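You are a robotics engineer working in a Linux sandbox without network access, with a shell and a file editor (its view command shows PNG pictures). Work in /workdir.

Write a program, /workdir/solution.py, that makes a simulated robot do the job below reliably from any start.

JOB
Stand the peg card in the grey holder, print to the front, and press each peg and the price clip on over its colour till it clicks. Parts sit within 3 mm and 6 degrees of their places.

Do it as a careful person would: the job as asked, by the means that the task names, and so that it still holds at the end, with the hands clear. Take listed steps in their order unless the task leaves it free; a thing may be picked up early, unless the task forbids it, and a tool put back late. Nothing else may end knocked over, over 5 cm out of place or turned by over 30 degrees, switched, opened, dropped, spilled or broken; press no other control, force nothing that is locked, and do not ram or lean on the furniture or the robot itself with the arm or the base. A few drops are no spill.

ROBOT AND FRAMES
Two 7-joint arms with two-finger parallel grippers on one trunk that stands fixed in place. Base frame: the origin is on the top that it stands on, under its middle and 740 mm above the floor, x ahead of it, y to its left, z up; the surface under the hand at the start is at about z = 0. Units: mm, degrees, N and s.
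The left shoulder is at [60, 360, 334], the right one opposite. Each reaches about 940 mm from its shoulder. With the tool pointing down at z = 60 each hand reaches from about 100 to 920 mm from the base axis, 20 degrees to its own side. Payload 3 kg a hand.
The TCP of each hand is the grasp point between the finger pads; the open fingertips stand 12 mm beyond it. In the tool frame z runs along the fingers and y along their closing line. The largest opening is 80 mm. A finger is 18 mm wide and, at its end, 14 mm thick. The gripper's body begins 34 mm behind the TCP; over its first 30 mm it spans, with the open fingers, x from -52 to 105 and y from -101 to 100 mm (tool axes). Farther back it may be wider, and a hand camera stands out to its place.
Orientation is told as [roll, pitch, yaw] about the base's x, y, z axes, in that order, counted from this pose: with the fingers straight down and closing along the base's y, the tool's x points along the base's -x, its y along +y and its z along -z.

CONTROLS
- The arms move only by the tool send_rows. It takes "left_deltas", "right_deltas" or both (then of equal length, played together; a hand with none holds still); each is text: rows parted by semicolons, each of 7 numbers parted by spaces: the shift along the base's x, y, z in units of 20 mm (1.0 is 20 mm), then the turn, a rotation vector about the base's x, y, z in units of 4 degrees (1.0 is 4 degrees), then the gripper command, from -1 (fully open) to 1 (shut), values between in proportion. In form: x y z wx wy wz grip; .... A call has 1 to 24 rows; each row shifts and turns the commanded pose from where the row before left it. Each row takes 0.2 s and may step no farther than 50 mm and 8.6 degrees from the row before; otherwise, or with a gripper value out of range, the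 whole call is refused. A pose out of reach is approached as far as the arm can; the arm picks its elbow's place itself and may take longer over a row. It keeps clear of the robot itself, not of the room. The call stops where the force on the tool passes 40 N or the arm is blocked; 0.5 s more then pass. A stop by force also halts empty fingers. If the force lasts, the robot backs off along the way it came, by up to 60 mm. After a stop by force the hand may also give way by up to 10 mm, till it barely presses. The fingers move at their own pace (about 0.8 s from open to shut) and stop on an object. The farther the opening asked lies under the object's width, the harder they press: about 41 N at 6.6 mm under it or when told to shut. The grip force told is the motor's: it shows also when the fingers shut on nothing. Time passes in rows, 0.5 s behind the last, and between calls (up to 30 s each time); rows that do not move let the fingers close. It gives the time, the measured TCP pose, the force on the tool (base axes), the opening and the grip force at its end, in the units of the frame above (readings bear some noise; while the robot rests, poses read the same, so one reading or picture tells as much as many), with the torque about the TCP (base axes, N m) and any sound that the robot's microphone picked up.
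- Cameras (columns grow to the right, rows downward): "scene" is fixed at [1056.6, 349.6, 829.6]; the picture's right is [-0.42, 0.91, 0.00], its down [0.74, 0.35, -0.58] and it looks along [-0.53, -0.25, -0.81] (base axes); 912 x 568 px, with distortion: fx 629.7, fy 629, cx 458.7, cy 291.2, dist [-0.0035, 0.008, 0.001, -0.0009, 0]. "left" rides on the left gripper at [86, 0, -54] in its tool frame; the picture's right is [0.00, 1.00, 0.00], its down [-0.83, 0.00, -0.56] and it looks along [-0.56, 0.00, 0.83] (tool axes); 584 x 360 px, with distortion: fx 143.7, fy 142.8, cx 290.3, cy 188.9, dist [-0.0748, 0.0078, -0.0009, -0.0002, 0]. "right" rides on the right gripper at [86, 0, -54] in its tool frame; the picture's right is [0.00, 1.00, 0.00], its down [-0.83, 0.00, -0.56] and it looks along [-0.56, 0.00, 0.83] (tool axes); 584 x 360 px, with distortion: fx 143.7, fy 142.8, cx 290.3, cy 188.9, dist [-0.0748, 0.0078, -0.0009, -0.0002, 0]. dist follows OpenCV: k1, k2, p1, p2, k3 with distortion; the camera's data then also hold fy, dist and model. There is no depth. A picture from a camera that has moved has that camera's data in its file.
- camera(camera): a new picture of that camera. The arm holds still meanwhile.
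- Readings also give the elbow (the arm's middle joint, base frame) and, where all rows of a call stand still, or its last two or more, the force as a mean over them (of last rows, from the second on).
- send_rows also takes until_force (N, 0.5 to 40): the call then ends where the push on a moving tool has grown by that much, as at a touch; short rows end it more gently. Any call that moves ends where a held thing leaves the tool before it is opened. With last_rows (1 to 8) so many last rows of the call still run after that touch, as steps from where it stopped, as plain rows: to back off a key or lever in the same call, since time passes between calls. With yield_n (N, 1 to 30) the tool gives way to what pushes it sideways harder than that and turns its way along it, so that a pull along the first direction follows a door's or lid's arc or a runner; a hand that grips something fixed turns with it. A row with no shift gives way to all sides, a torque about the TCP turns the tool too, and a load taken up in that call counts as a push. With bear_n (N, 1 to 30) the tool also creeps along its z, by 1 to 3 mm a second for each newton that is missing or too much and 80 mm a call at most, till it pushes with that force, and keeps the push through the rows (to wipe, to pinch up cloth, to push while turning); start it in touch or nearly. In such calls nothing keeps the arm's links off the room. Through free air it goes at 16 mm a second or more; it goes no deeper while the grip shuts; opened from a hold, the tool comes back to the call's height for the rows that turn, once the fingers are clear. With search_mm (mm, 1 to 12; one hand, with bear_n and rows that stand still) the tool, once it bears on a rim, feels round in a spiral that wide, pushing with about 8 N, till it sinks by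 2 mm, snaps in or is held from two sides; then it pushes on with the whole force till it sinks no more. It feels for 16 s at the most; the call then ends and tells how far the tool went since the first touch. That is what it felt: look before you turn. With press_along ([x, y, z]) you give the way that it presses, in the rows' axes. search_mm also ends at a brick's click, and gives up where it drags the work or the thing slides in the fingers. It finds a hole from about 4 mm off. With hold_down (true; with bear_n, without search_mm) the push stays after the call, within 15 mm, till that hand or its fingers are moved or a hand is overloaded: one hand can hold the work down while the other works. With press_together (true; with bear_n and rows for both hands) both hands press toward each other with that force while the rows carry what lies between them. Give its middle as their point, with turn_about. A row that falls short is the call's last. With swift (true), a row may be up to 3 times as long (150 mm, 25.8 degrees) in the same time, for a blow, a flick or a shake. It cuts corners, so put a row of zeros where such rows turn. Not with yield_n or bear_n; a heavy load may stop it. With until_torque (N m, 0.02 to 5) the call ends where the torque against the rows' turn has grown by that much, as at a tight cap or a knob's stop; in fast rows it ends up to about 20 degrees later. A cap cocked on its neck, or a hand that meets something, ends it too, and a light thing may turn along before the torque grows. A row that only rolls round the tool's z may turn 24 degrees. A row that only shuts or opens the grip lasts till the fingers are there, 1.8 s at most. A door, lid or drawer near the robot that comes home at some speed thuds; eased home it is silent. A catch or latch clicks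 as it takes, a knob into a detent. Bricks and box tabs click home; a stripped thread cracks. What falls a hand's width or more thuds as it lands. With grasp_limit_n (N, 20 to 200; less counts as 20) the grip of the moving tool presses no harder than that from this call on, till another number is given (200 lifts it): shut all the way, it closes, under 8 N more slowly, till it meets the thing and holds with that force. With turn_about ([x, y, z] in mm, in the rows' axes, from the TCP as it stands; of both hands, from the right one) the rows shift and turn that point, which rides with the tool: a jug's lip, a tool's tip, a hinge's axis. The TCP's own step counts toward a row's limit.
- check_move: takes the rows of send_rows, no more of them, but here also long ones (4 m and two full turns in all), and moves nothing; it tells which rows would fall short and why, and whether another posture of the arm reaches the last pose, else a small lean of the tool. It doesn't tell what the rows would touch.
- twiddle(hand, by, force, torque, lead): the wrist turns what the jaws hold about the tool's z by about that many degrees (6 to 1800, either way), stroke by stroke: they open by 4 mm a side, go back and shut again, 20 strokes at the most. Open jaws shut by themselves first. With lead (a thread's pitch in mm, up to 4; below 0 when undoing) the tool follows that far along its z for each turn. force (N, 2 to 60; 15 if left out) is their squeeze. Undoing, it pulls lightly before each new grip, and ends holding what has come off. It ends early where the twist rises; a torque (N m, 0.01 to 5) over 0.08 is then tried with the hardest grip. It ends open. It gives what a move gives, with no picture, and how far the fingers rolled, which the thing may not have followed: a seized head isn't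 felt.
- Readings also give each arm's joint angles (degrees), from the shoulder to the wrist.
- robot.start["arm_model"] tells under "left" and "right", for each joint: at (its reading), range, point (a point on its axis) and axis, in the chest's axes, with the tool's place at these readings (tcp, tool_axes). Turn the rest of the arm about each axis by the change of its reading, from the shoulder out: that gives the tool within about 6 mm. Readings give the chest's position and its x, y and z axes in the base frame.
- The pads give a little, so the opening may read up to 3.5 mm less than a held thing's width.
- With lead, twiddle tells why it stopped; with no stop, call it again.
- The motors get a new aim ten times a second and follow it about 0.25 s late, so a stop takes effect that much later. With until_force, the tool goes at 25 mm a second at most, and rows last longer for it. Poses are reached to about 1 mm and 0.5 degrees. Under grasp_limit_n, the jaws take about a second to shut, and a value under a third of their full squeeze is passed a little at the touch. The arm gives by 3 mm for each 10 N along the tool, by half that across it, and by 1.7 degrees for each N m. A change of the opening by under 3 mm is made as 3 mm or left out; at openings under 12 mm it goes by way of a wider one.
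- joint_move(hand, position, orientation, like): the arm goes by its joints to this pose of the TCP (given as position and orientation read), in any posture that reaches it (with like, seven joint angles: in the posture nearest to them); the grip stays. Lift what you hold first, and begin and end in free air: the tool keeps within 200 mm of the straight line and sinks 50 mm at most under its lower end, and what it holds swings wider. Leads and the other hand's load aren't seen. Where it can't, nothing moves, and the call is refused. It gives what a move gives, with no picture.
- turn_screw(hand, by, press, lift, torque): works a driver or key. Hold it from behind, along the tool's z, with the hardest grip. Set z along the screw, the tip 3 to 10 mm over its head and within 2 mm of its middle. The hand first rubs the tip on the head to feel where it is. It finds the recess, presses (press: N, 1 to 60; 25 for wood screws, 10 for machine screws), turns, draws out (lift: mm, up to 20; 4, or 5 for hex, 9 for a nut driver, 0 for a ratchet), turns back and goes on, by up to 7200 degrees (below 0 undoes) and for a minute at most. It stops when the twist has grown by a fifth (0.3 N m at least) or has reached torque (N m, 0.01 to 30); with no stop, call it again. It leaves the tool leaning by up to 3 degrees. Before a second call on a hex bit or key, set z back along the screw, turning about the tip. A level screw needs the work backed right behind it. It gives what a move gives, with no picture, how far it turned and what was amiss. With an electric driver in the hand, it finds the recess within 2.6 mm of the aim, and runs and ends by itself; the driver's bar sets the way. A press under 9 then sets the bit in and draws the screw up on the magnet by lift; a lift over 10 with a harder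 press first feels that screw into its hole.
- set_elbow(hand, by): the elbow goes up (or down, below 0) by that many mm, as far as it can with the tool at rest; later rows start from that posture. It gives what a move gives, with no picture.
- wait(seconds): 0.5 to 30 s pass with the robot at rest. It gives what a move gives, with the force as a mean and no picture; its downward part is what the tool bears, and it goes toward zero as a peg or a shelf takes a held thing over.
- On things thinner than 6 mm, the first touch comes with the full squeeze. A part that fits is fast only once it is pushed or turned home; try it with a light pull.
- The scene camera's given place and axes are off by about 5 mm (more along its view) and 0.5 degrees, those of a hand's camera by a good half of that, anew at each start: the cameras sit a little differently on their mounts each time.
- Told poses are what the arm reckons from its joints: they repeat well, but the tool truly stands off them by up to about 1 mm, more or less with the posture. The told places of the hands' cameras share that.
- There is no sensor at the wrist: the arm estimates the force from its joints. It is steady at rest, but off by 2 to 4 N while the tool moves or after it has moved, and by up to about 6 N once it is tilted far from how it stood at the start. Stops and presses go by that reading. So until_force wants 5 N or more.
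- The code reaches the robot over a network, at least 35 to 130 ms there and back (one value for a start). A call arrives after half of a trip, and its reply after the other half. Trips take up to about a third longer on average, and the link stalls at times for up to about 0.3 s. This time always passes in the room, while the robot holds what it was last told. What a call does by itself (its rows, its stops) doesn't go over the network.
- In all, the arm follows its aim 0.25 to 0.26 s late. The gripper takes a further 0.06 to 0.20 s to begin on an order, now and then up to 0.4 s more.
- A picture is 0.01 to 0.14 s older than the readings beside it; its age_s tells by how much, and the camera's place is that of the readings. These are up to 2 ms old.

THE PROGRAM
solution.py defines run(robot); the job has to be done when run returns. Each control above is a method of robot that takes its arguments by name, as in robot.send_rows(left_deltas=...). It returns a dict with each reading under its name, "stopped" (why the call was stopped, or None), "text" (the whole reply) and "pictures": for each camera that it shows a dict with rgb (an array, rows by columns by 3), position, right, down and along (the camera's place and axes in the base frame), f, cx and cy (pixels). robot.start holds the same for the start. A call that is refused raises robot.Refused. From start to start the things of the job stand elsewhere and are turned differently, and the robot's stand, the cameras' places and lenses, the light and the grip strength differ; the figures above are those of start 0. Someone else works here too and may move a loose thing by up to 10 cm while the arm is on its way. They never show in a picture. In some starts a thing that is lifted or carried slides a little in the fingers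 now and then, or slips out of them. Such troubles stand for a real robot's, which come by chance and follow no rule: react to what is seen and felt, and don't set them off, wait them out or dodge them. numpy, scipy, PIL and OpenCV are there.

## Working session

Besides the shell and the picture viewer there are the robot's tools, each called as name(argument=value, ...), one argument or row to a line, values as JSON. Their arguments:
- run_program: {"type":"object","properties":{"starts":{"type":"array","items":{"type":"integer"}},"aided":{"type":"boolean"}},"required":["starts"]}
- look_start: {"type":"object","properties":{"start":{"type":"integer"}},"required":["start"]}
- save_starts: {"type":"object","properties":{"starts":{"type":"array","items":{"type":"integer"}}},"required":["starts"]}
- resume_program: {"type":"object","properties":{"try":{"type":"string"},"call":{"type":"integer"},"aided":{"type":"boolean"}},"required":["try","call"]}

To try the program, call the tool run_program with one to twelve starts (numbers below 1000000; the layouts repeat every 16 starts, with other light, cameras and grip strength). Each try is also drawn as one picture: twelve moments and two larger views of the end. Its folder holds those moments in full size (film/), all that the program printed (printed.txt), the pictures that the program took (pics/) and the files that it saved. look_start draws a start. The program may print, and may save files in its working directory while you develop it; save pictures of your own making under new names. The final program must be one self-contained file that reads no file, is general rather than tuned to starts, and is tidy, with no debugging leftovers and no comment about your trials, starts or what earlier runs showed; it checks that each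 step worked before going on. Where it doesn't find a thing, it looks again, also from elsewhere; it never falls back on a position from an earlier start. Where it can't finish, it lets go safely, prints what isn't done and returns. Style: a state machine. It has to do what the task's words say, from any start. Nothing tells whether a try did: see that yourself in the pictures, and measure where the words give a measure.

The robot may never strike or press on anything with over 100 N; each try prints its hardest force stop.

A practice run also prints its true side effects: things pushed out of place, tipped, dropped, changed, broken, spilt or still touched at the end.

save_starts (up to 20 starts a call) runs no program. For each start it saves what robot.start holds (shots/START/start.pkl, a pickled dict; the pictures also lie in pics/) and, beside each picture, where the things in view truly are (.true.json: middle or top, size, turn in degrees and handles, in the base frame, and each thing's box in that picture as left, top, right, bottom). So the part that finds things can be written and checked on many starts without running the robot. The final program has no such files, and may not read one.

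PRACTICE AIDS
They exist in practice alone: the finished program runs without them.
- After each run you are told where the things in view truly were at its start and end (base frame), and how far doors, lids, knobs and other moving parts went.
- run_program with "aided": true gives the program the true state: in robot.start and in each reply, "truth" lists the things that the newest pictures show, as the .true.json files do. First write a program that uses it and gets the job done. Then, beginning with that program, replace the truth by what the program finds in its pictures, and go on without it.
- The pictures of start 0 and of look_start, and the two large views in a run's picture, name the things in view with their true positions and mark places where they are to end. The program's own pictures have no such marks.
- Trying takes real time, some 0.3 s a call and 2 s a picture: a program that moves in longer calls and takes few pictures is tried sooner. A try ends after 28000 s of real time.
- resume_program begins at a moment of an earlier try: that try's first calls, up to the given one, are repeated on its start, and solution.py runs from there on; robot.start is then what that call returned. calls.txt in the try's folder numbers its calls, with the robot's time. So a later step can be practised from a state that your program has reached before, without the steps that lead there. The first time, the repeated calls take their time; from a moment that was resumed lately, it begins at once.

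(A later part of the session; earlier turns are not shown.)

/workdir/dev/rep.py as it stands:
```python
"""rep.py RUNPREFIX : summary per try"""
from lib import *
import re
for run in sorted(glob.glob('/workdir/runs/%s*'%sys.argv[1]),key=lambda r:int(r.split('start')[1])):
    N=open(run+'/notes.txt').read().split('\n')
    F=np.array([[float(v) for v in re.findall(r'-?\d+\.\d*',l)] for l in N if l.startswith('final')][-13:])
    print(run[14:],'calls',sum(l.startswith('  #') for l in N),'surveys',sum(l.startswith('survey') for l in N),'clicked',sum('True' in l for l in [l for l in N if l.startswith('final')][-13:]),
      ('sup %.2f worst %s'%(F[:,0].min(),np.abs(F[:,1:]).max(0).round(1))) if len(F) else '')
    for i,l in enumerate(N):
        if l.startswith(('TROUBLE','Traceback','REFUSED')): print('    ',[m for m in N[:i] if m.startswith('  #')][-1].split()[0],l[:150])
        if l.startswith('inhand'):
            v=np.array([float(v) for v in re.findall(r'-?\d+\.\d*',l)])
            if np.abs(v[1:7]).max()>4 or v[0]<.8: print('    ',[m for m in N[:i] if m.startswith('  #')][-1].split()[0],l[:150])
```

run_program(
  starts=[0,1,2,3,4,5],
  aided=true,
)

```text
start 0: the program ran to its end; ended at 556 s after 472 calls; force stops 0; side effects: none; picture: runs/014_start0/film.png
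truly, at the start (base frame, mm): peg card middle [466.0, -31.0, 65.0], turned 173.0 degrees; red peg middle [685.0, 178.0, 46.0], turned -168.0 degrees; yellow peg middle [861.0, 215.0, 46.0], turned -168.0 degrees; green peg middle [203.0, 229.0, 46.0], turned 172.0 degrees; blue peg middle [274.0, 219.0, 46.0], turned 172.0 degrees; red peg middle [167.0, 234.0, 46.0], turned 172.0 degrees; yellow peg middle [756.0, 193.0, 46.0], turned -168.0 degrees; green peg middle [826.0, 208.0, 46.0], turned -168.0 degrees; blue peg middle [310.0, 214.0, 46.0], turned 172.0 degrees; red peg middle [239.0, 224.0, 46.0], turned 172.0 degrees; yellow peg middle [791.0, 200.0, 46.0], turned -168.0 degrees; green peg middle [132.0, 239.0, 46.0], turned 172.0 degrees; blue peg middle [720.0, 185.0, 46.0], turned -168.0 degrees; price clip middle [312.0, 114.0, 38.0], turned -174.0 degrees; leaflet middle [474.0, -225.0, 133.0], turned 169.0 degrees; card rest middle [466.0, -31.0, 14.0], turned 173.0 degrees
truly, at the end (base frame, mm): peg card middle [499.0, 50.0, 63.0], turned 180.0 degrees; red peg middle [633.0, 49.0, 109.0], turned -180.0 degrees; yellow peg middle [445.0, 50.0, 109.0], turned -180.0 degrees; green peg middle [507.0, 49.0, 109.0], turned 180.0 degrees; blue peg middle [274.0, 219.0, 46.0], turned 172.0 degrees; red peg middle [466.0, 49.0, 109.0], turned -180.0 degrees; yellow peg middle [611.0, 49.0, 109.0], turned 179.0 degrees; green peg middle [591.0, 49.0, 109.0], turned 180.0 degrees; blue peg middle [486.0, 49.0, 109.0], turned -180.0 degrees; red peg middle [549.0, 49.0, 109.0], turned -180.0 degrees; yellow peg middle [528.0, 49.0, 109.0], turned 180.0 degrees; green peg middle [132.0, 239.0, 46.0], turned 172.0 degrees; blue peg middle [569.0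, 49.0, 109.0], turned 180.0 degrees; price clip middle [312.0, 114.0, 38.0], turned -174.0 degrees; peg rail middle [773.0, 197.0, 15.0], turned -168.0 degrees; leaflet middle [474.0, -225.0, 133.0], turned 169.0 degrees
take_part: the green peg is out of reach
take_part: the left hand has no free way
take_part: the left hand has no free way
take_part: the left hand has no free way
take_part: the left hand has no free way
take_part: the left hand has no free way

start 1: the program ran to its end; ended at 157 s after 130 calls; force stops 0; side effects: none; picture: runs/014_start1/film.png
truly, at the start (base frame, mm): peg card middle [526.0, 59.0, 65.0], turned 5.0 degrees; red peg middle [288.0, -172.0, 46.0], turned 5.0 degrees; yellow peg middle [109.0, -187.0, 46.0], turned 5.0 degrees; green peg middle [732.0, -201.0, 46.0], turned -26.0 degrees; blue peg middle [667.0, -169.0, 46.0], turned -26.0 degrees; red peg middle [764.0, -217.0, 46.0], turned -26.0 degrees; yellow peg middle [216.0, -178.0, 46.0], turned 5.0 degrees; green peg middle [145.0, -184.0, 46.0], turned 5.0 degrees; blue peg middle [635.0, -153.0, 46.0], turned -26.0 degrees; red peg middle [700.0, -185.0, 46.0], turned -26.0 degrees; yellow peg middle [181.0, -181.0, 46.0], turned 5.0 degrees; green peg middle [796.0, -233.0, 46.0], turned -26.0 degrees; blue peg middle [252.0, -175.0, 46.0], turned 5.0 degrees; price clip middle [826.0, 39.0, 38.0], turned 4.0 degrees; leaflet middle [575.0, 236.0, 133.0], turned -7.0 degrees; card rest middle [526.0, 59.0, 14.0], turned 5.0 degrees
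truly, at the end (base frame, mm): peg card middle [501.0, -50.0, 63.0], turned 0.0 degrees; red peg middle [288.0, -172.0, 46.0], turned 5.0 degrees; yellow peg middle [109.0, -187.0, 46.0], turned 5.0 degrees; green peg middle [732.0, -201.0, 46.0], turned -26.0 degrees; blue peg middle [667.0, -169.0, 46.0], turned -26.0 degrees; red peg middle [764.0, -217.0, 46.0], turned -26.0 degrees; yellow peg middle [216.0, -178.0, 46.0], turned 5.0 degrees; green peg middle [145.0, -184.0, 46.0], turned 5.0 degrees; blue peg middle [635.0, -153.0, 46.0], turned -26.0 degrees; red peg middle [700.0, -185.0, 46.0], turned -26.0 degrees; yellow peg middle [181.0, -181.0, 46.0], turned 5.0 degrees; green peg middle [796.0, -233.0, 46.0], turned -26.0 degrees; blue peg middle [252.0, -175.0, 46.0], turned 5.0 degrees; price clip middle [826.0, 39.0, 38.0], turned 4.0 degrees; peg rail middle [716.0, -193.0, 15.0], turned -26.0 degrees; clip rail middle [826.0, 39.0, 15.0], turned 4.0 degrees
stand_card: the card does not go into the holder
check_card: the card does not stand in the holder
survey: the holder or the card is not seen clearly
survey: the holder or the card is not seen clearly
survey: the holder or the card is not seen clearly
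survey: the holder or the card is not seen clearly

start 2: the program ran to its end; ended at 12 s after 16 calls; force stops 0; side effects: none; picture: runs/014_start2/film.png
truly, at the start (base frame, mm): peg card middle [482.0, -21.0, 65.0], turned 0.0 degrees; red peg middle [339.0, -255.0, 46.0], turned 28.0 degrees; yellow peg middle [181.0, -341.0, 46.0], turned 28.0 degrees; green peg middle [618.0, -201.0, 46.0], turned 5.0 degrees; blue peg middle [547.0, -207.0, 46.0], turned 5.0 degrees; red peg middle [654.0, -197.0, 46.0], turned 5.0 degrees; yellow peg middle [276.0, -289.0, 46.0], turned 28.0 degrees; green peg middle [212.0, -324.0, 46.0], turned 28.0 degrees; blue peg middle [511.0, -211.0, 46.0], turned 5.0 degrees; red peg middle [582.0, -204.0, 46.0], turned 5.0 degrees; yellow peg middle [244.0, -307.0, 46.0], turned 28.0 degrees; green peg middle [690.0, -194.0, 46.0], turned 5.0 degrees; blue peg middle [307.0, -272.0, 46.0], turned 28.0 degrees; price clip middle [706.0, -105.0, 38.0], turned 26.0 degrees; clip rail middle [706.0, -105.0, 15.0], turned 26.0 degrees; leaflet middle [508.0, 187.0, 133.0], turned 10.0 degrees
truly, at the end (base frame, mm): peg card middle [482.0, -21.0, 65.0], turned 0.0 degrees; red peg middle [339.0, -255.0, 46.0], turned 28.0 degrees; yellow peg middle [181.0, -341.0, 46.0], turned 28.0 degrees; green peg middle [618.0, -201.0, 46.0], turned 5.0 degrees; blue peg middle [547.0, -207.0, 46.0], turned 5.0 degrees; red peg middle [654.0, -197.0, 46.0], turned 5.0 degrees; yellow peg middle [276.0, -289.0, 46.0], turned 28.0 degrees; green peg middle [212.0, -324.0, 46.0], turned 28.0 degrees; blue peg middle [511.0, -211.0, 46.0], turned 5.0 degrees; red peg middle [582.0, -204.0, 46.0], turned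 5.0 degrees; yellow peg middle [244.0, -307.0, 46.0], turned 28.0 degrees; green peg middle [690.0, -194.0, 46.0], turned 5.0 degrees; blue peg middle [307.0, -272.0, 46.0], turned 28.0 degrees; price clip middle [706.0, -105.0, 38.0], turned 26.0 degrees; clip rail middle [706.0, -105.0, 15.0], turned 26.0 degrees; leaflet middle [508.0, 187.0, 133.0], turned 10.0 degrees
survey: the left hand has no free way
survey: the left hand has no free way
survey: the left hand has no free way
survey: the left hand has no free way
survey: the left hand has no free way
survey: the left hand has no free way

start 3: the program ran to its end; ended at 347 s after 252 calls; force stops 0; side effects: none; picture: runs/014_start3/film.png
truly, at the start (base frame, mm): peg card middle [466.0, -2.0, 65.0], turned 10.0 degrees; red peg middle [481.0, -215.0, 46.0], turned -9.0 degrees; yellow peg middle [303.0, -187.0, 46.0], turned -9.0 degrees; green peg middle [774.0, -192.0, 46.0], turned 5.0 degrees; blue peg middle [702.0, -199.0, 46.0], turned 5.0 degrees; red peg middle [810.0, -189.0, 46.0], turned 5.0 degrees; yellow peg middle [410.0, -204.0, 46.0], turned -9.0 degrees; green peg middle [338.0, -192.0, 46.0], turned -9.0 degrees; blue peg middle [666.0, -202.0, 46.0], turned 5.0 degrees; red peg middle [738.0, -196.0, 46.0], turned 5.0 degrees; yellow peg middle [374.0, -198.0, 46.0], turned -9.0 degrees; green peg middle [846.0, -186.0, 46.0], turned 5.0 degrees; blue peg middle [445.0, -209.0, 46.0], turned -9.0 degrees; price clip middle [812.0, -3.0, 38.0], turned 32.0 degrees; card rest middle [466.0, -2.0, 14.0], turned 10.0 degrees; leaflet middle [517.0, 276.0, 133.0], turned 20.0 degrees
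truly, at the end (base frame, mm): peg card middle [550.0, -100.0, 63.0], turned 0.0 degrees; red peg middle [481.0, -215.0, 46.0], turned -9.0 degrees; yellow peg middle [303.0, -187.0, 46.0], turned -9.0 degrees; green peg middle [774.0, -192.0, 46.0], turned 5.0 degrees; blue peg middle [702.0, -199.0, 46.0], turned 5.0 degrees; red peg middle [810.0, -189.0, 46.0], turned 5.0 degrees; yellow peg middle [410.0, -204.0, 46.0], turned -9.0 degrees; green peg middle [338.0, -192.0, 46.0], turned -9.0 degrees; blue peg middle [666.0, -202.0, 46.0], turned 5.0 degrees; red peg middle [738.0, -196.0, 46.0], turned 5.0 degrees; yellow peg middle [374.0, -198.0, 46.0], turned -9.0 degrees; green peg middle [846.0, -186.0, 46.0], turned 5.0 degrees; blue peg middle [445.0, -209.0, 46.0], turned -9.0 degrees; price clip middle [812.0, -3.0, 38.0], turned 32.0 degrees; peg rail middle [756.0, -194.0, 15.0], turned 5.0 degrees; clip rail middle [812.0, -3.0, 15.0], turned 32.0 degrees
check_card: the card does not stand in the holder
check_card: the card does not stand in the holder
check_card: the card does not stand in the holder
check_card: the card does not stand in the holder
check_card: the card does not stand in the holder
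survey: the holder or the card is not seen clearly

start 4: the program ran to its end; ended at 517 s after 415 calls; force stops 0; side effects: none; picture: runs/014_start4/film.png
truly, at the start (base frame, mm): peg card middle [569.0, 50.0, 65.0], turned 2.0 degrees; red peg middle [268.0, -222.0, 46.0], turned -37.0 degrees; yellow peg middle [126.0, -112.0, 46.0], turned -37.0 degrees; green peg middle [768.0, -185.0, 46.0], turned 29.0 degrees; blue peg middle [705.0, -219.0, 46.0], turned 29.0 degrees; red peg middle [800.0, -167.0, 46.0], turned 29.0 degrees; yellow peg middle [211.0, -178.0, 46.0], turned -37.0 degrees; green peg middle [154.0, -134.0, 46.0], turned -37.0 degrees; blue peg middle [673.0, -237.0, 46.0], turned 29.0 degrees; red peg middle [736.0, -202.0, 46.0], turned 29.0 degrees; yellow peg middle [183.0, -156.0, 46.0], turned -37.0 degrees; green peg middle [831.0, -150.0, 46.0], turned 29.0 degrees; blue peg middle [240.0, -200.0, 46.0], turned -37.0 degrees; price clip middle [732.0, -13.0, 38.0], turned -19.0 degrees; leaflet middle [583.0, 253.0, 133.0], turned -12.0 degrees; card rest middle [569.0, 50.0, 14.0], turned 2.0 degrees
truly, at the end (base frame, mm): peg card middle [499.0, -50.0, 63.0], turned 0.0 degrees; red peg middle [533.0, -50.0, 109.0], turned 0.0 degrees; yellow peg middle [386.0, -49.0, 109.0], turned 0.0 degrees; green peg middle [407.0, -49.0, 109.0], turned 0.0 degrees; blue peg middle [428.0, -50.0, 109.0], turned 0.0 degrees; red peg middle [449.0, -50.0, 109.0], turned 0.0 degrees; yellow peg middle [470.0, -50.0, 109.0], turned 0.0 degrees; green peg middle [491.0, -50.0, 109.0], turned 0.0 degrees; blue peg middle [595.0, -50.0, 109.0], turned 0.0 degrees; red peg middle [365.0, -49.0, 109.0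], turned 0.0 degrees; yellow peg middle [554.0, -50.0, 109.0], turned 0.0 degrees; green peg middle [574.0, -50.0, 109.0], turned 0.0 degrees; blue peg middle [513.0, -50.0, 109.0], turned 0.0 degrees; price clip middle [627.0, -50.0, 117.0], turned 1.0 degrees; card rest middle [569.0, 51.0, 14.0], turned 3.0 degrees; clip rail middle [731.0, -14.0, 15.0], turned -18.0 degrees

start 5: the program ran to its end; ended at 167 s after 124 calls; force stops 0; side effects: none; picture: runs/014_start5/film.png
truly, at the start (base frame, mm): peg card middle [577.0, 29.0, 65.0], turned 6.0 degrees; red peg middle [382.0, -250.0, 46.0], turned -12.0 degrees; yellow peg middle [206.0, -211.0, 46.0], turned -12.0 degrees; green peg middle [712.0, -263.0, 46.0], turned -21.0 degrees; blue peg middle [645.0, -237.0, 46.0], turned -21.0 degrees; red peg middle [746.0, -276.0, 46.0], turned -21.0 degrees; yellow peg middle [311.0, -234.0, 46.0], turned -12.0 degrees; green peg middle [241.0, -219.0, 46.0], turned -12.0 degrees; blue peg middle [612.0, -224.0, 46.0], turned -21.0 degrees; red peg middle [679.0, -250.0, 46.0], turned -21.0 degrees; yellow peg middle [276.0, -227.0, 46.0], turned -12.0 degrees; green peg middle [780.0, -289.0, 46.0], turned -21.0 degrees; blue peg middle [346.0, -242.0, 46.0], turned -12.0 degrees; price clip middle [732.0, -129.0, 38.0], turned -28.0 degrees; card rest middle [577.0, 29.0, 14.0], turned 6.0 degrees; leaflet middle [536.0, 201.0, 133.0], turned 2.0 degrees
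truly, at the end (base frame, mm): peg card middle [501.0, -50.0, 63.0], turned 0.0 degrees; red peg middle [382.0, -250.0, 46.0], turned -12.0 degrees; yellow peg middle [206.0, -211.0, 46.0], turned -12.0 degrees; green peg middle [712.0, -263.0, 46.0], turned -21.0 degrees; blue peg middle [645.0, -237.0, 46.0], turned -21.0 degrees; red peg middle [746.0, -276.0, 46.0], turned -21.0 degrees; yellow peg middle [311.0, -234.0, 46.0], turned -12.0 degrees; green peg middle [241.0, -219.0, 46.0], turned -12.0 degrees; blue peg middle [612.0, -224.0, 46.0], turned -21.0 degrees; red peg middle [679.0, -250.0, 46.0], turned -21.0 degrees; yellow peg middle [276.0, -227.0, 46.0], turned -12.0 degrees; green peg middle [780.0, -289.0, 46.0], turned -21.0 degrees; blue peg middle [346.0, -242.0, 46.0], turned -12.0 degrees; price clip middle [732.0, -129.0, 38.0], turned -28.0 degrees; clip rail middle [732.0, -129.0, 15.0], turned -28.0 degrees; peg rail middle [696.0, -256.0, 15.0], turned -21.0 degrees
check_card: the card does not stand in the holder
survey: the holder or the card is not seen clearly
survey: the holder or the card is not seen clearly
survey: the holder or the card is not seen clearly
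survey: the holder or the card is not seen clearly
survey: the holder or the card is not seen clearly
```

```bash
cd /workdir/dev && python rep.py 014
```

```text
014_start0 calls 472 surveys 8 clicked 0 
     #392 TROUBLE the green peg is out of reach
     #408 TROUBLE the left hand has no free way
     #424 TROUBLE the left hand has no free way
     #440 TROUBLE the left hand has no free way
     #456 TROUBLE the left hand has no free way
     #472 TROUBLE the left hand has no free way
014_start1 calls 130 surveys 1 clicked 0 
     #39 TROUBLE the card does not go into the holder
     #67 TROUBLE the card does not stand in the holder
     #82 TROUBLE the holder or the card is not seen clearly
     #98 TROUBLE the holder or the card is not seen clearly
     #114 TROUBLE the holder or the card is not seen clearly
     #130 TROUBLE the holder or the card is not seen clearly
014_start2 calls 16 surveys 0 clicked 0 
     #1 TROUBLE the left hand has no free way
     #4 TROUBLE the left hand has no free way
     #7 TROUBLE the left hand has no free way
     #10 TROUBLE the left hand has no free way
     #13 TROUBLE the left hand has no free way
     #16 TROUBLE the left hand has no free way
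014_start3 calls 252 surveys 5 clicked 0 
     #46 TROUBLE the card does not stand in the holder
     #92 TROUBLE the card does not stand in the holder
     #144 TROUBLE the card does not stand in the holder
     #190 TROUBLE the card does not stand in the holder
     #237 TROUBLE the card does not stand in the holder
     #252 TROUBLE the holder or the card is not seen clearly
014_start4 calls 415 surveys 3 clicked 13 sup 0.77 worst [1.  0.7 1.  0.4 0.8 0.2]
014_start5 calls 124 surveys 1 clicked 0 
     #45 TROUBLE the card does not stand in the holder
     #60 TROUBLE the holder or the card is not seen clearly
     #76 TROUBLE the holder or the card is not seen clearly
     #92 TROUBLE the holder or the card is not seen clearly
     #108 TROUBLE the holder or the card is not seen clearly
     #124 TROUBLE the holder or the card is not seen clearly
```

```bash
cd /workdir && ls && wc -l src/*.py dev/*.py && cat src/10_base.py src/20_shapes.py
```

```text
dev
pics
runs
shots
solution.py
src
start0
    80 src/10_base.py
   164 src/20_shapes.py
   192 src/30_pictures.py
    90 src/40_survey.py
   138 src/45_scene.py
   159 src/50_arm.py
   126 src/60_planner.py
   307 src/70_job.py
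  1256 dev/all.py
     4 dev/crop.py
    81 dev/dims.py
    28 dev/e1.py
    11 dev/e2.py
    40 dev/e3.py
    49 dev/e4.py
    31 dev/e5.py
     9 dev/e6.py
    25 dev/e7.py
    51 dev/explib.py
    89 dev/fitlib0.py
    47 dev/lib.py
     6 dev/mont.py
    20 dev/pol.py
    13 dev/rep.py
     8 dev/t.py
     6 dev/t2.py
    41 dev/tap.py
    11 dev/tile.py
    20 dev/vl.py
  3102 total
"""Stand the peg card in its holder, then press the pegs and the price clip on.

Units are mm, degrees and N. Poses are 4 x 4 matrices in the base frame. A hand's
frame lies at its TCP and equals the base's axes when the fingers point straight down
and close along y: its z runs back along the fingers, and the camera sits on its -x side.
A thing's frame lies at the middle of its foot, with x along the card or rail.
"""
import itertools
from dataclasses import dataclass
from functools import cached_property, lru_cache

import cv2
import numpy as np
from scipy.spatial.transform import Rotation


# ---------------------------------------------------------------- poses

def pose(place=(0, 0, 0), yaw=0.0, pitch=0.0, roll=0.0):
    T = np.eye(4)
    T[:3, :3] = Rotation.from_euler('xyz', [roll, pitch, yaw], degrees=True).as_matrix()
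    T[:3, 3] = place
    return T


def shift(x=0.0, y=0.0, z=0.0):
    T = np.eye(4)
    T[:3, 3] = x, y, z
    return T


def from_twist(twist):
    T = shift(*twist[:3])
    T[:3, :3] = Rotation.from_rotvec(twist[3:], degrees=True).as_matrix()
    return T


def to_twist(T):
    return np.r_[T[:3, 3], Rotation.from_matrix(T[:3, :3]).as_rotvec(degrees=True)]


def inverse(T):
    return np.linalg.inv(T)


def apply(T, points):
    return np.asarray(points) @ T[:3, :3].T + T[:3, 3]


def yaw_of(T):
    return np.degrees(np.arctan2(T[1, 0], T[0, 0]))


def wrap(angle, period=360):
    return (angle + period / 2) % period - period / 2


def distance(A, B):
    return np.linalg.norm(A[:3, 3] - B[:3, 3])


def unit(vectors):
    return vectors / (np.linalg.norm(vectors, axis=-1, keepdims=True) + 1e-9)


def ramp(value, zero, one):
    return np.clip((value - zero) / (one - zero), 0, 1)


def evenly(a, b, step):
    return np.linspace(a, b, int(np.ceil(np.linalg.norm(b - a) / step)) + 1)


def box_points(box, step):
    """Points on the faces of a box that is given as three (low, high) pairs."""
    axes = [evenly(low, high, step) for low, high in box]
    grid = np.stack(np.meshgrid(*axes), -1).reshape(-1, 3)
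    return grid[np.isclose(grid[:, :, None], np.array(box)).any((1, 2))]


# ---------------------------------------------------------------- shapes of the things

PEG_COLOURS = ('red', 'yellow', 'green', 'blue')
CLIP_COLOUR = 'orange'
BAR_PLACES = [-133.9 + 21 * i for i in range(12)] + [128.0]
CARD_EDGE = 105.0       # height of the card's top edge between its teeth
HOLDER_FLOOR = 8.0
REST_FLOOR = 10.0
RAIL_FLOOR = 12.0
LEAFLET_SLOPE = 0.51    # mm back for each mm up

# Weights of red, green and blue whose sum drops when an edge is crossed outward.
TONES = {
    'red': (1, -1, 0), 'yellow': (.5, .5, -1), 'green': (-.8, 1, -.6), 'blue': (-1, 0, 1),
    'orange': (1, 0, -1), 'wood': (1, -1, 0), 'grey': (.5, -1, .5), 'light': (.3, .4, .3),
    'paper': (1, -.7, .3), 'navy': (-.6, -.4, 0), 'red bar': (0, -.6, -.4), 'yellow bar': (0, 0, -1),
    'green bar': (-.5, 0, -.5), 'blue bar': (-.7, -.3, 0), 'orange bar': (0, -.2, -.8),
}


class Shape:
    """Convex solids, and points along the edges by which a camera can place them."""

    def __init__(self, step):
        self.step = step
        self.lines, self.planes, self.cloud = [], [], []

    def edge(self, a, b, faces, outward, tone, outline=False):
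        """An outline shows where just one of its two faces does; a mark where the first does."""
        self.lines.append((a, b, faces[0], faces[-1], outward, TONES[tone], [outline] * 3))

    def prism(self, span, profile, tone=None):
        """A convex (y, z) profile drawn out along x."""
        corners = np.c_[np.zeros(len(profile)), profile]
        following = np.roll(corners, -1, 0)
        normals = unit(np.cross(following - corners, (1, 0, 0)))
        normals *= np.sign(normals[0] @ (corners[0] - corners.mean(0)))
        ends = [(np.array([x, 0., 0.]), np.array([side, 0., 0.]))
                for x, side in zip(sorted(span), (-1, 1))]
        planes = [np.r_[n, -n @ p] for p, n in [*zip(corners, normals), *ends]]
        self.planes.append(planes + planes[:1] * (8 - len(planes)))
        rim = np.vstack([evenly(a, b, max(self.step, 6)) for a, b in zip(corners, following)])
        self.cloud += [rim + x for x in evenly(ends[0][0], ends[1][0], max(self.step, 6))]
        if tone is None:
            return
        for a, b, face, before in zip(corners, following, normals, np.roll(normals, 1, 0)):
            self.edge(a + ends[0][0], a + ends[1][0], (before, face), before + face, tone, True)
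            for x, end in ends:
                self.edge(a + x, b + x, (end, face), end + face, tone, True)

    def box(self, x, y, z, tone=None):
        self.prism(x, [(y[0], z[0]), (y[1], z[0]), (y[1], z[1]), (y[0], z[1])], tone)

    def finish(self):
        lines = np.array(self.lines, float)
        lengths = np.linalg.norm(lines[:, 1] - lines[:, 0], axis=1)
        counts = np.round(lengths / self.step - .2).astype(int)
        parts = np.concatenate([(np.arange(n) + .75) / (n + .5) for n in counts])
        a, b, self.face, self.other_face, self.outward, self.tone, outline = \
            np.repeat(lines, counts, 0).transpose(1, 0, 2)
        self.points = a + parts[:, None] * (b - a)
        self.tangent = unit(b - a)
        self.outline = outline[:, 0] > 0
        self.planes = np.array(self.planes)
        self.cloud = np.unique(np.vstack(self.cloud), axis=0)
        self.bounds = np.c_[self.cloud.min(0), self.cloud.max(0)]
        return self


def card_shape(bar_colours):
    shape, y, front = Shape(7), -1.5, [(0, -1, 0)]
    for x, colour in zip(BAR_PLACES, bar_colours):
        half, tone = 12.6 if colour == CLIP_COLOUR else 6.5, colour + ' bar'
        for side, z in ((-1, 55), (1, 103.2)):
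            shape.edge((x + side * half, y, 57), (x + side * half, y, 101), front, (side, 0, 0), tone)
            shape.edge((x - half + 2, y, z), (x + half - 2, y, z), front, (0, 0, side), tone)
    for side, z in ((-1, 23.8), (1, 51.3)):
        shape.edge((-148, y, z), (148, y, z), front, (0, 0, side), 'navy')
    shape.box((-150, 150), (-1.5, 1.5), (0, CARD_EDGE), 'light')
    shape.box((-150, 150), (-1.5, 1.5), (CARD_EDGE, 110))
    return shape.finish()


def holder_shape():
    shape, top = Shape(5), 29.5
    shape.box((-161.4, 161.4), (-21.6, 21.6), (0, HOLDER_FLOOR), 'grey')
    for s in (-1, 1):
        shape.box((s * 161.4, s * 183.7), (-11.7, 11.7), (0, 3.2), 'grey')
        shape.box((-151, 151), (s * 4.1, s * 13.7), (HOLDER_FLOOR, top), 'grey')
        shape.box((s * 153.4, s * 159.9), (-13.7, 13.7), (HOLDER_FLOOR, top), 'grey')
        for y, seen_from, way in ((4.1, (0, 0, 1), -1), (13.7, (0, s * .93, .37), 1)):
            shape.edge((-150, s * y, top), (150, s * y, top), [seen_from], (0, s * way, 0), 'light')
        for x, seen_from, way in ((153.4, (-s * .7, 0, .7), -1), (159.9, (s, 0, 0), 1)):
            shape.edge((s * x, -13, top), (s * x, 13, top), [seen_from], (s * way, 0, 0), 'light')
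    return shape.finish()


def slot_depth(colour):
    return 22.0 if colour == CLIP_COLOUR else 38.0


@lru_cache(None)
def part_shape(colour):
    """A peg or, in its colour, the price clip: a head on two legs."""
    shape = Shape(3)
    if colour == CLIP_COLOUR:
        span, head = (-11.75, 11.75), [(5.2, 22), (5.1, 51.6)]
        leg = [(4.2, 0), (5.3, 0), (5.2, 22), (2, 22), (2, 6)]
    else:
        span, head = (-5.75, 5.75), [(7, 38.5), (8.15, 61.5), (6, 67.5)]
        leg = [(4.8, 0.4), (6.4, 0.4), (8.1, 27), (7, 38.5), (2, 38.5), (2, 8)]
    shape.prism(span, head + [(-y, z) for y, z in reversed(head)], colour)
    for side in (-1, 1):
        shape.prism(span, [(side * y, z) for y, z in leg], colour)
    return shape.finish()


def rail_shape(length):
    shape = Shape(6)
    shape.box((-length / 2, length / 2), (-26, 26), (0, RAIL_FLOOR), 'wood')
    shape.box((-length / 2 + 4, length / 2 - 4), (-1.2, 1.2), (RAIL_FLOOR, 30))
    return shape.finish()


def rest_shape():
    shape = Shape(6)
    shape.box((-100, 100), (-26, 26), (0, REST_FLOOR), 'wood')
    for x, y in itertools.product((-1, 1), repeat=2):
        shape.box((x * 56, x * 94), (y * 2, y * 16), (REST_FLOOR, 28))
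    return shape.finish()


def leaflet_shape():
    shape = Shape(10)
    shape.prism((-210, 210), [(0, 0), (2, 0), (265 * LEAFLET_SLOPE + 2, 265), (265 * LEAFLET_SLOPE, 265)], 'paper')
    return shape.finish()


def hand_boxes(opening):
    """Boxes round the fingers, the body, the camera with its clamp, and the wrist."""
    inner = opening / 2
    fingers = [((-half, half), sorted((side * inner, side * (inner + thick))), z)
               for side in (-1, 1)
               for half, thick, z in ((9, 14, (-12, 9)), (10, 21, (9, 20)), (11, 28, (20, 34)))]
    return np.array(fingers + [((-32, 32), (-102, 102), (34, 100)), ((30, 53), (-25, 25), (34, 100)),
                               ((-107, -30), (-25, 25), (34, 115)), ((-55, 55), (-55, 55), (100, 250))])


class Thing:
    def __init__(self, name, shape, T, colour=None):
        self.name, self.shape, self.T, self.colour = name, shape, T, colour

    def first_hit(self, eye, points):
        """The share of the way from the eye to each point at which the thing is met."""
        back, planes = inverse(self.T), self.shape.planes
        eye, points = apply(back, eye), apply(back, points)
        rate = planes[..., :3] @ (points - eye).T
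        rate[np.abs(rate) < 1e-9] = 1e-9
        share = -(planes[..., :3] @ eye + planes[..., 3])[..., None] / rate
        enter = np.where(rate < 0, share, 0).max(1)
        leave = np.where(rate > 0, share, np.inf).min(1)
        return np.where(enter < leave, enter, np.inf).min(0)
```

```bash
cd /workdir && cat src/30_pictures.py src/40_survey.py
```

```text
# ---------------------------------------------------------------- pictures

TABLE_COLOUR = np.array([122., 148., 120.])     # each picture is balanced to make the top this
MOUNT_ERROR = np.array([3, 3, 4, .3, .3, .3])
POSE_ERROR = np.array([.3, .3, .3, .05, .05, .05])
ON_TABLE = (20, 20, 0, 0, 0, 10)                # play of a thing that stands on a known level
NEARLY_KNOWN = (2, 2, 0, 0, 0, 1)


def told_pose(data):
    u, _, vt = np.linalg.svd(np.array([data['right'], data['down'], data['along']]).T)
    T = shift(*data['position'])
    T[:3, :3] = u @ vt
    return T


class Picture:
    """A picture with its lens. mount is the camera's error, shared by all its pictures."""

    def __init__(self, data, mount, hand=None, opening=0.0):
        self.data, self.mount, self.hand = data, mount, hand
        self.told = told_pose(data)
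        self.slack = np.zeros(6)
        self.free = np.ones(data['rgb'].shape[:2], np.float32)
        if hand is not None:
            for box in hand_boxes(opening)[:7]:
                outline = self.project(apply(hand, box_points(box + [-1, 1], 12)))
                cv2.fillConvexPoly(self.free, cv2.convexHull(outline.round().astype(np.int32)), 0)
        self.free = cv2.erode(self.free, np.ones((5, 5)), borderValue=0)
        self.rgb = data['rgb'].astype(np.float32)
        self.balance()

    def balance(self):
        pixels = self.project(box_points(((150, 900), (-390, 390), (0, 0)), 15))
        colours = self.read(self.rgb, pixels)[self.shows(pixels)]
        green = 1 - colours[:, ::2].mean(1) / (colours[:, 1] + 1)
        top = colours[(green > .09) & (green < .4)]
        if len(top) > 30:
            self.rgb *= (TABLE_COLOUR / np.median(top, 0)).astype(np.float32)

    @property
    def T(self):
        return self.told @ from_twist(self.mount + self.slack)

    def project(self, points):
        data, local = self.data, apply(inverse(self.T), points)
        depth = np.maximum(local[..., 2], .2 * np.hypot(local[..., 0], local[..., 1]) + 1e-6)
        x, y = local[..., 0] / depth, local[..., 1] / depth
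        k1, k2, p1, p2, k3 = data.get('dist', np.zeros(5))
        r2 = x * x + y * y
        gain = 1 + r2 * (k1 + r2 * (k2 + r2 * k3))
        u = data['f'] * (x * gain + 2 * p1 * x * y + p2 * (r2 + 2 * x * x))
        v = data.get('fy', data['f']) * (y * gain + p1 * (r2 + 2 * y * y) + 2 * p2 * x * y)
        return np.stack([u + data['cx'] - .5, v + data['cy'] - .5], -1)

    @staticmethod
    def read(image, pixels, method=cv2.INTER_LINEAR):
        grid = pixels.astype(np.float32).reshape(-1, pixels.shape[-2], 2)
        return cv2.remap(image, grid, None, method).reshape(pixels.shape[:-1] + image.shape[2:])

    def shows(self, pixels):
        return self.read(self.free, pixels) > .9

    @cached_property
    def colours(self):
        """For each colour's name, how much (0 to 1) each pixel is of that colour."""
        h, s, v = cv2.split(cv2.cvtColor(self.rgb / 255, cv2.COLOR_RGB2HSV))
        green = 1 - self.rgb[..., ::2].mean(2) / (self.rgb[..., 1] + 1)

        def hue(middle, half, soft):
            return ramp(np.abs(wrap(h - middle)), half + soft, half - soft)

        vivid = ramp(s * v, .45, .56)
        return {
            'red': hue(2, 15, 3) * ramp(s, .35, .5),
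            'yellow': hue(54, 13, 2) * ramp(s, .45, .6),
            'green': hue(125, 35, 10) * ramp(s, .33, .47),
            'blue': hue(215, 20, 6) * ramp(s, .3, .45),
            'orange': hue(27, 9, 2) * np.maximum(vivid, ramp(s, .86, .94) * ramp(v, .35, .45)),
            'wood': hue(33, 11, 4) * ramp(s, .28, .42) * (1 - vivid),
            'grey': ramp(green, .13, .07) * ramp(s, .35, .22) * ramp(v, .58, .48),
            'white': ramp(green, .13, .08) * ramp(s, .32, .22) * ramp(v, .45, .6),
            'table': hue(118, 35, 10) * ramp(green, .09, .13) * ramp(s, .47, .33),
        }

    def edges(self, thing, others, reach):
        """Where the thing's edges truly lie, up to reach mm from where its pose puts them.

        Gives the edge points, how their pixels change across the edge as they move,
        the offsets found in pixels, the pixels searched, and a weight for each.
        """
        shape, R, eye = thing.shape, thing.T[:3, :3], self.T[:3, 3]
        points = apply(thing.T, shape.points)
        view = unit(eye - points)
        facing, other = np.sum(shape.face @ R.T * view, 1), np.sum(shape.other_face @ R.T * view, 1)
        keep = np.where(shape.outline, facing * other < 0, facing > .15)
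        keep = np.flatnonzero(keep & self.shows(self.project(points)))
        points, tangent = points[keep], shape.tangent[keep] @ R.T
        out = unit(np.cross(tangent, view[keep]))
        out *= np.sign(np.sum(out * (shape.outward[keep] @ R.T), 1))[:, None]
        nearly = 1 - 1 / np.linalg.norm(eye - points, axis=1)
        seen = thing.first_hit(eye, points) > nearly
        seen &= ~shape.outline[keep] | np.isinf(thing.first_hit(eye, points + .7 * out))
        for cover, side in itertools.product(others, (-1.5, 1.5)):
            if cover is not thing:
                seen &= cover.first_hit(eye, points + side * out) > nearly
        if seen.sum() < 3:
            return None
        points, tangent, out, tone = points[seen], tangent[seen], out[seen], shape.tone[keep][seen]

        pixels, *moved = self.project(points + np.r_[np.zeros((1, 3)), np.eye(3) / 10][:, None])
        rates = np.stack(moved - pixels, -1) * 10
        along = np.einsum('nij,nj->ni', rates, tangent)
        density, along = np.linalg.norm(along, axis=1) * shape.step, unit(along)
        across = along[:, ::-1] * [1, -1]
        scale = np.einsum('ni,nij,nj->n', across, rates, out)
        across *= np.sign(scale)[:, None]
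        searched = np.clip(reach * np.abs(scale), 1.5, 12)
        steps = np.linspace(-1, 1, 25)
        offsets = searched[:, None] * steps
        drop = 0
        for side, aside in itertools.product((-1, 1), (-1, 0, 1)):
            at = (pixels + aside * along)[:, None] + (offsets + .8 * side)[..., None] * across[:, None]
            drop = drop - side / 3 * np.einsum('nkc,nc->nk', self.read(self.rgb, at, cv2.INTER_CUBIC), tone)
        drop *= self.shows(pixels[:, None] + offsets[..., None] * across[:, None])
        peak = (drop[:, 1:-1] >= drop[:, :-2]) & (drop[:, 1:-1] > drop[:, 2:])
        score = np.where(peak, drop[:, 1:-1] * np.exp(-.7 * steps[1:-1] ** 2), 0)
        rows, best = np.arange(len(score)), score.argmax(1) + 1
        before, top, after = (drop[rows, best + k] for k in (-1, 0, 1))
        between = (before - after) / np.minimum(before - 2 * top + after, -1e-6) / 2
        found = score.max(1) > 4
        offset = np.where(found, offsets[rows, best] + between * searched / 12, searched)
        weight = found * top ** 2 / (top ** 2 + 15 ** 2) * np.minimum(1, density / 2.5)
        return points, np.einsum('ni,nij->nj', across, rates), offset, searched, weight


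def twist_rates(T, points, gradient):
    local = gradient @ T[:3, :3]
    return np.hstack([local, np.radians(np.cross(apply(inverse(T), points), local))])


def fit(pictures, play, others=(), reaches=(6, 4, 2.5, 1.5, 1.5), calibrate=False):
    """Move things until their edges lie on those in the pictures.

    play tells for each thing how far it may shift along and turn about its own axes.
    With calibrate, the mount of the camera that took the pictures is corrected too.
    Gives for each thing the share of its visible edge points that found their edge.
    """
    things = list(play)
    others = {*others, *things}
    first = [thing.T for thing in things]
    spread = [*play.values(), MOUNT_ERROR * calibrate] + [POSE_ERROR * (len(pictures) > 1)] * len(pictures)
    stiffness = np.maximum(np.concatenate(spread), 1e-4) ** -2.
    for reach in reaches:
        state = np.concatenate([to_twist(inverse(T) @ thing.T) for T, thing in zip(first, things)]
                               + [pictures[0].mount * calibrate] + [p.slack for p in pictures])
        normal, right = np.diag(stiffness), -stiffness * state
        hits = {thing: [] for thing in things}
        for (i, thing), (k, picture) in itertools.product(enumerate(things), enumerate(pictures)):
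            found = picture.edges(thing, others, reach)
            if found is None:
                continue
            points, gradient, offset, searched, weight = found
            hits[thing].extend((np.abs(offset) < 1) & (weight > 0))
            camera = -twist_rates(picture.T, points, gradient)
            rates = np.hstack([twist_rates(thing.T, points, gradient), camera, camera])
            columns = (6 * np.array([[i], [len(things)], [len(things) + 1 + k]]) + np.arange(6)).ravel()
            weight = 4 * weight / (1 + (offset / (.3 * searched)) ** 2)
            normal[np.ix_(columns, columns)] += rates.T @ (rates * weight[:, None])
            right[columns] += rates.T @ (weight * offset)
        steps = np.linalg.solve(normal, right).reshape(-1, 6)
        for thing, step in zip(things, steps):
            thing.T = thing.T @ from_twist(step)
        pictures[0].mount += steps[len(things)] * calibrate
        for picture, step in zip(pictures, steps[len(things) + 1:]):
            picture.slack += step
    return {thing: np.sum(found) / max(len(found), 8) for thing, found in hits.items()}


def best_fit(pictures, thing, guesses, play, others, reaches, enough=.88):
    """Fit the thing from one guess after another, and keep the best. Gives its share of edges."""
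    best, best_T = 0.0, thing.T
    for thing.T in guesses:
        seen = fit(pictures, {thing: play}, others, reaches)[thing]
        if seen > best:
            best, best_T = seen, thing.T
        if best > enough:
            break
    thing.T = best_T
    return best


# ---------------------------------------------------------------- finding the things

def probes(colour, xs, ys, z, weight):
    return [(colour, x, y, z, weight / (len(xs) * len(ys))) for x in xs for y in ys]


def spread(half, count):
    return np.linspace(-half, half, count)


def plinth_probes(colour, half_length, half_width, z, count):
    """A low block of one colour with bare table round it."""
    xs = spread(half_length - 6, count)
    return (probes(colour, xs, spread(half_width - 6, 2), z, .7)
            + probes('table', xs, spread(half_width + 14, 2), 0, .3)
            + probes(colour, xs, spread(half_width + 14, 2), z, -.4)
            + probes(colour, spread(half_length + 8, 2), spread(half_width - 6, 2), z, -.2))


HOLDER_PROBES = plinth_probes('grey', 162, 20, 10, 12)
RAIL_PROBES = plinth_probes('wood', 110, 26, RAIL_FLOOR, 8)
CLIP_PROBES = ([probe for z in (30, 45, 59) for probe in probes(CLIP_COLOUR, spread(8, 3), [0], z, 1 / 3)]
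               + probes(CLIP_COLOUR, spread(8, 3), spread(12, 2), 62, -.3))
CARD_PROBES = (probes('blue', spread(142, 12), [0], REST_FLOOR + 37, .35)
               + probes('white', spread(130, 2), [0], REST_FLOOR + 14, .15)
               + probes(CLIP_COLOUR, BAR_PLACES[-1] + spread(6, 3), [0], REST_FLOOR + 68, .15)
               + probes(CLIP_COLOUR, BAR_PLACES[-1] + spread(6, 3), [0], REST_FLOOR + 94, .15)
               + [probe for colour in PEG_COLOURS for z in (68, 94)
                  for probe in probes(colour, BAR_PLACES[:-1], [0], REST_FLOOR + z, .2)])
LEAFLET_PROBES = (probes('table', spread(195, 6), [-14], 0, .3)
                  + probes('table', spread(195, 6), [7], 14, -.3)
                  + [probe for z in (14, 80, 160) for y in [z * LEAFLET_SLOPE]
                     for probe in probes('white', spread(198, 5), [y], z, .1)
                     + probes('table', spread(198, 2), [y], z, -.4)
                     + probes('table', spread(225, 2), [y], z, .2)])


class Plan:
    """Maps of the table on which several pictures vote for a colour at a height."""

    CELL = 3.0
    CORNER = np.array([30., -510.])
    SIZE = (340, 350)

    def __init__(self, pictures):
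        self.pictures, self.pixels, self.layers = pictures, {}, {}
        self.cells = self.CORNER + self.CELL * np.indices(self.SIZE)[::-1].transpose(1, 2, 0)

    def layer(self, colour, z):
        if z not in self.pixels:
            points = np.dstack([self.cells, np.full(self.SIZE, z)])
            self.pixels[z] = [picture.project(points) for picture in self.pictures]
        if (colour, z) not in self.layers:
            votes = voters = 0
            for picture, pixels in zip(self.pictures, self.pixels[z]):
                shown = picture.shows(pixels)
                votes = votes + shown * picture.read(picture.colours[colour], pixels)
                voters = voters + shown
            self.layers[colour, z] = (votes / np.maximum(voters, 2)).astype(np.float32)
        return self.layers[colour, z]

    def near(self, thing, margin):
        """The cells within a margin of the ground that a thing covers."""
        outline = (apply(thing.T, thing.shape.cloud)[:, :2] - self.CORNER) / self.CELL
        outside = np.ones(self.SIZE, np.uint8)
        cv2.fillConvexPoly(outside, cv2.convexHull(outline.round().astype(np.int32)), 0)
        return cv2.distanceTransform(outside, cv2.DIST_L2, 5) * self.CELL <= margin

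    def search(self, pattern, yaws, least, count=1, apart=0.0, barred=None):
        """The best poses on the table for a pattern of probes."""
        pad = int(max(np.hypot(x, y) for _, x, y, _, _ in pattern) / self.CELL) + 2
        padded = {(colour, z): np.pad(self.layer(colour, z), pad) for colour, _, _, z, _ in pattern}
        best, best_yaw = np.full(self.SIZE, -1, np.float32), np.zeros(self.SIZE)
        for yaw in yaws:
            score, turn = np.zeros(self.SIZE, np.float32), pose(yaw=yaw)[:2, :2]
            for colour, x, y, z, weight in pattern:
                i, j = pad + np.round(turn @ (x, y) / self.CELL).astype(int)
                score += np.float32(weight) * padded[colour, z][j:j + self.SIZE[0], i:i + self.SIZE[1]]
            best_yaw[score > best] = yaw
            best = np.maximum(best, score)
        if barred is not None:
            best[barred] = -1
        found = []
        while len(found) < count and best.max() > least:
            cell = np.unravel_index(best.argmax(), self.SIZE)
            found.append(pose((*self.cells[cell], 0), best_yaw[cell]))
            best[np.linalg.norm(self.cells - self.cells[cell], axis=2) <= apart] = -1
        return found
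```

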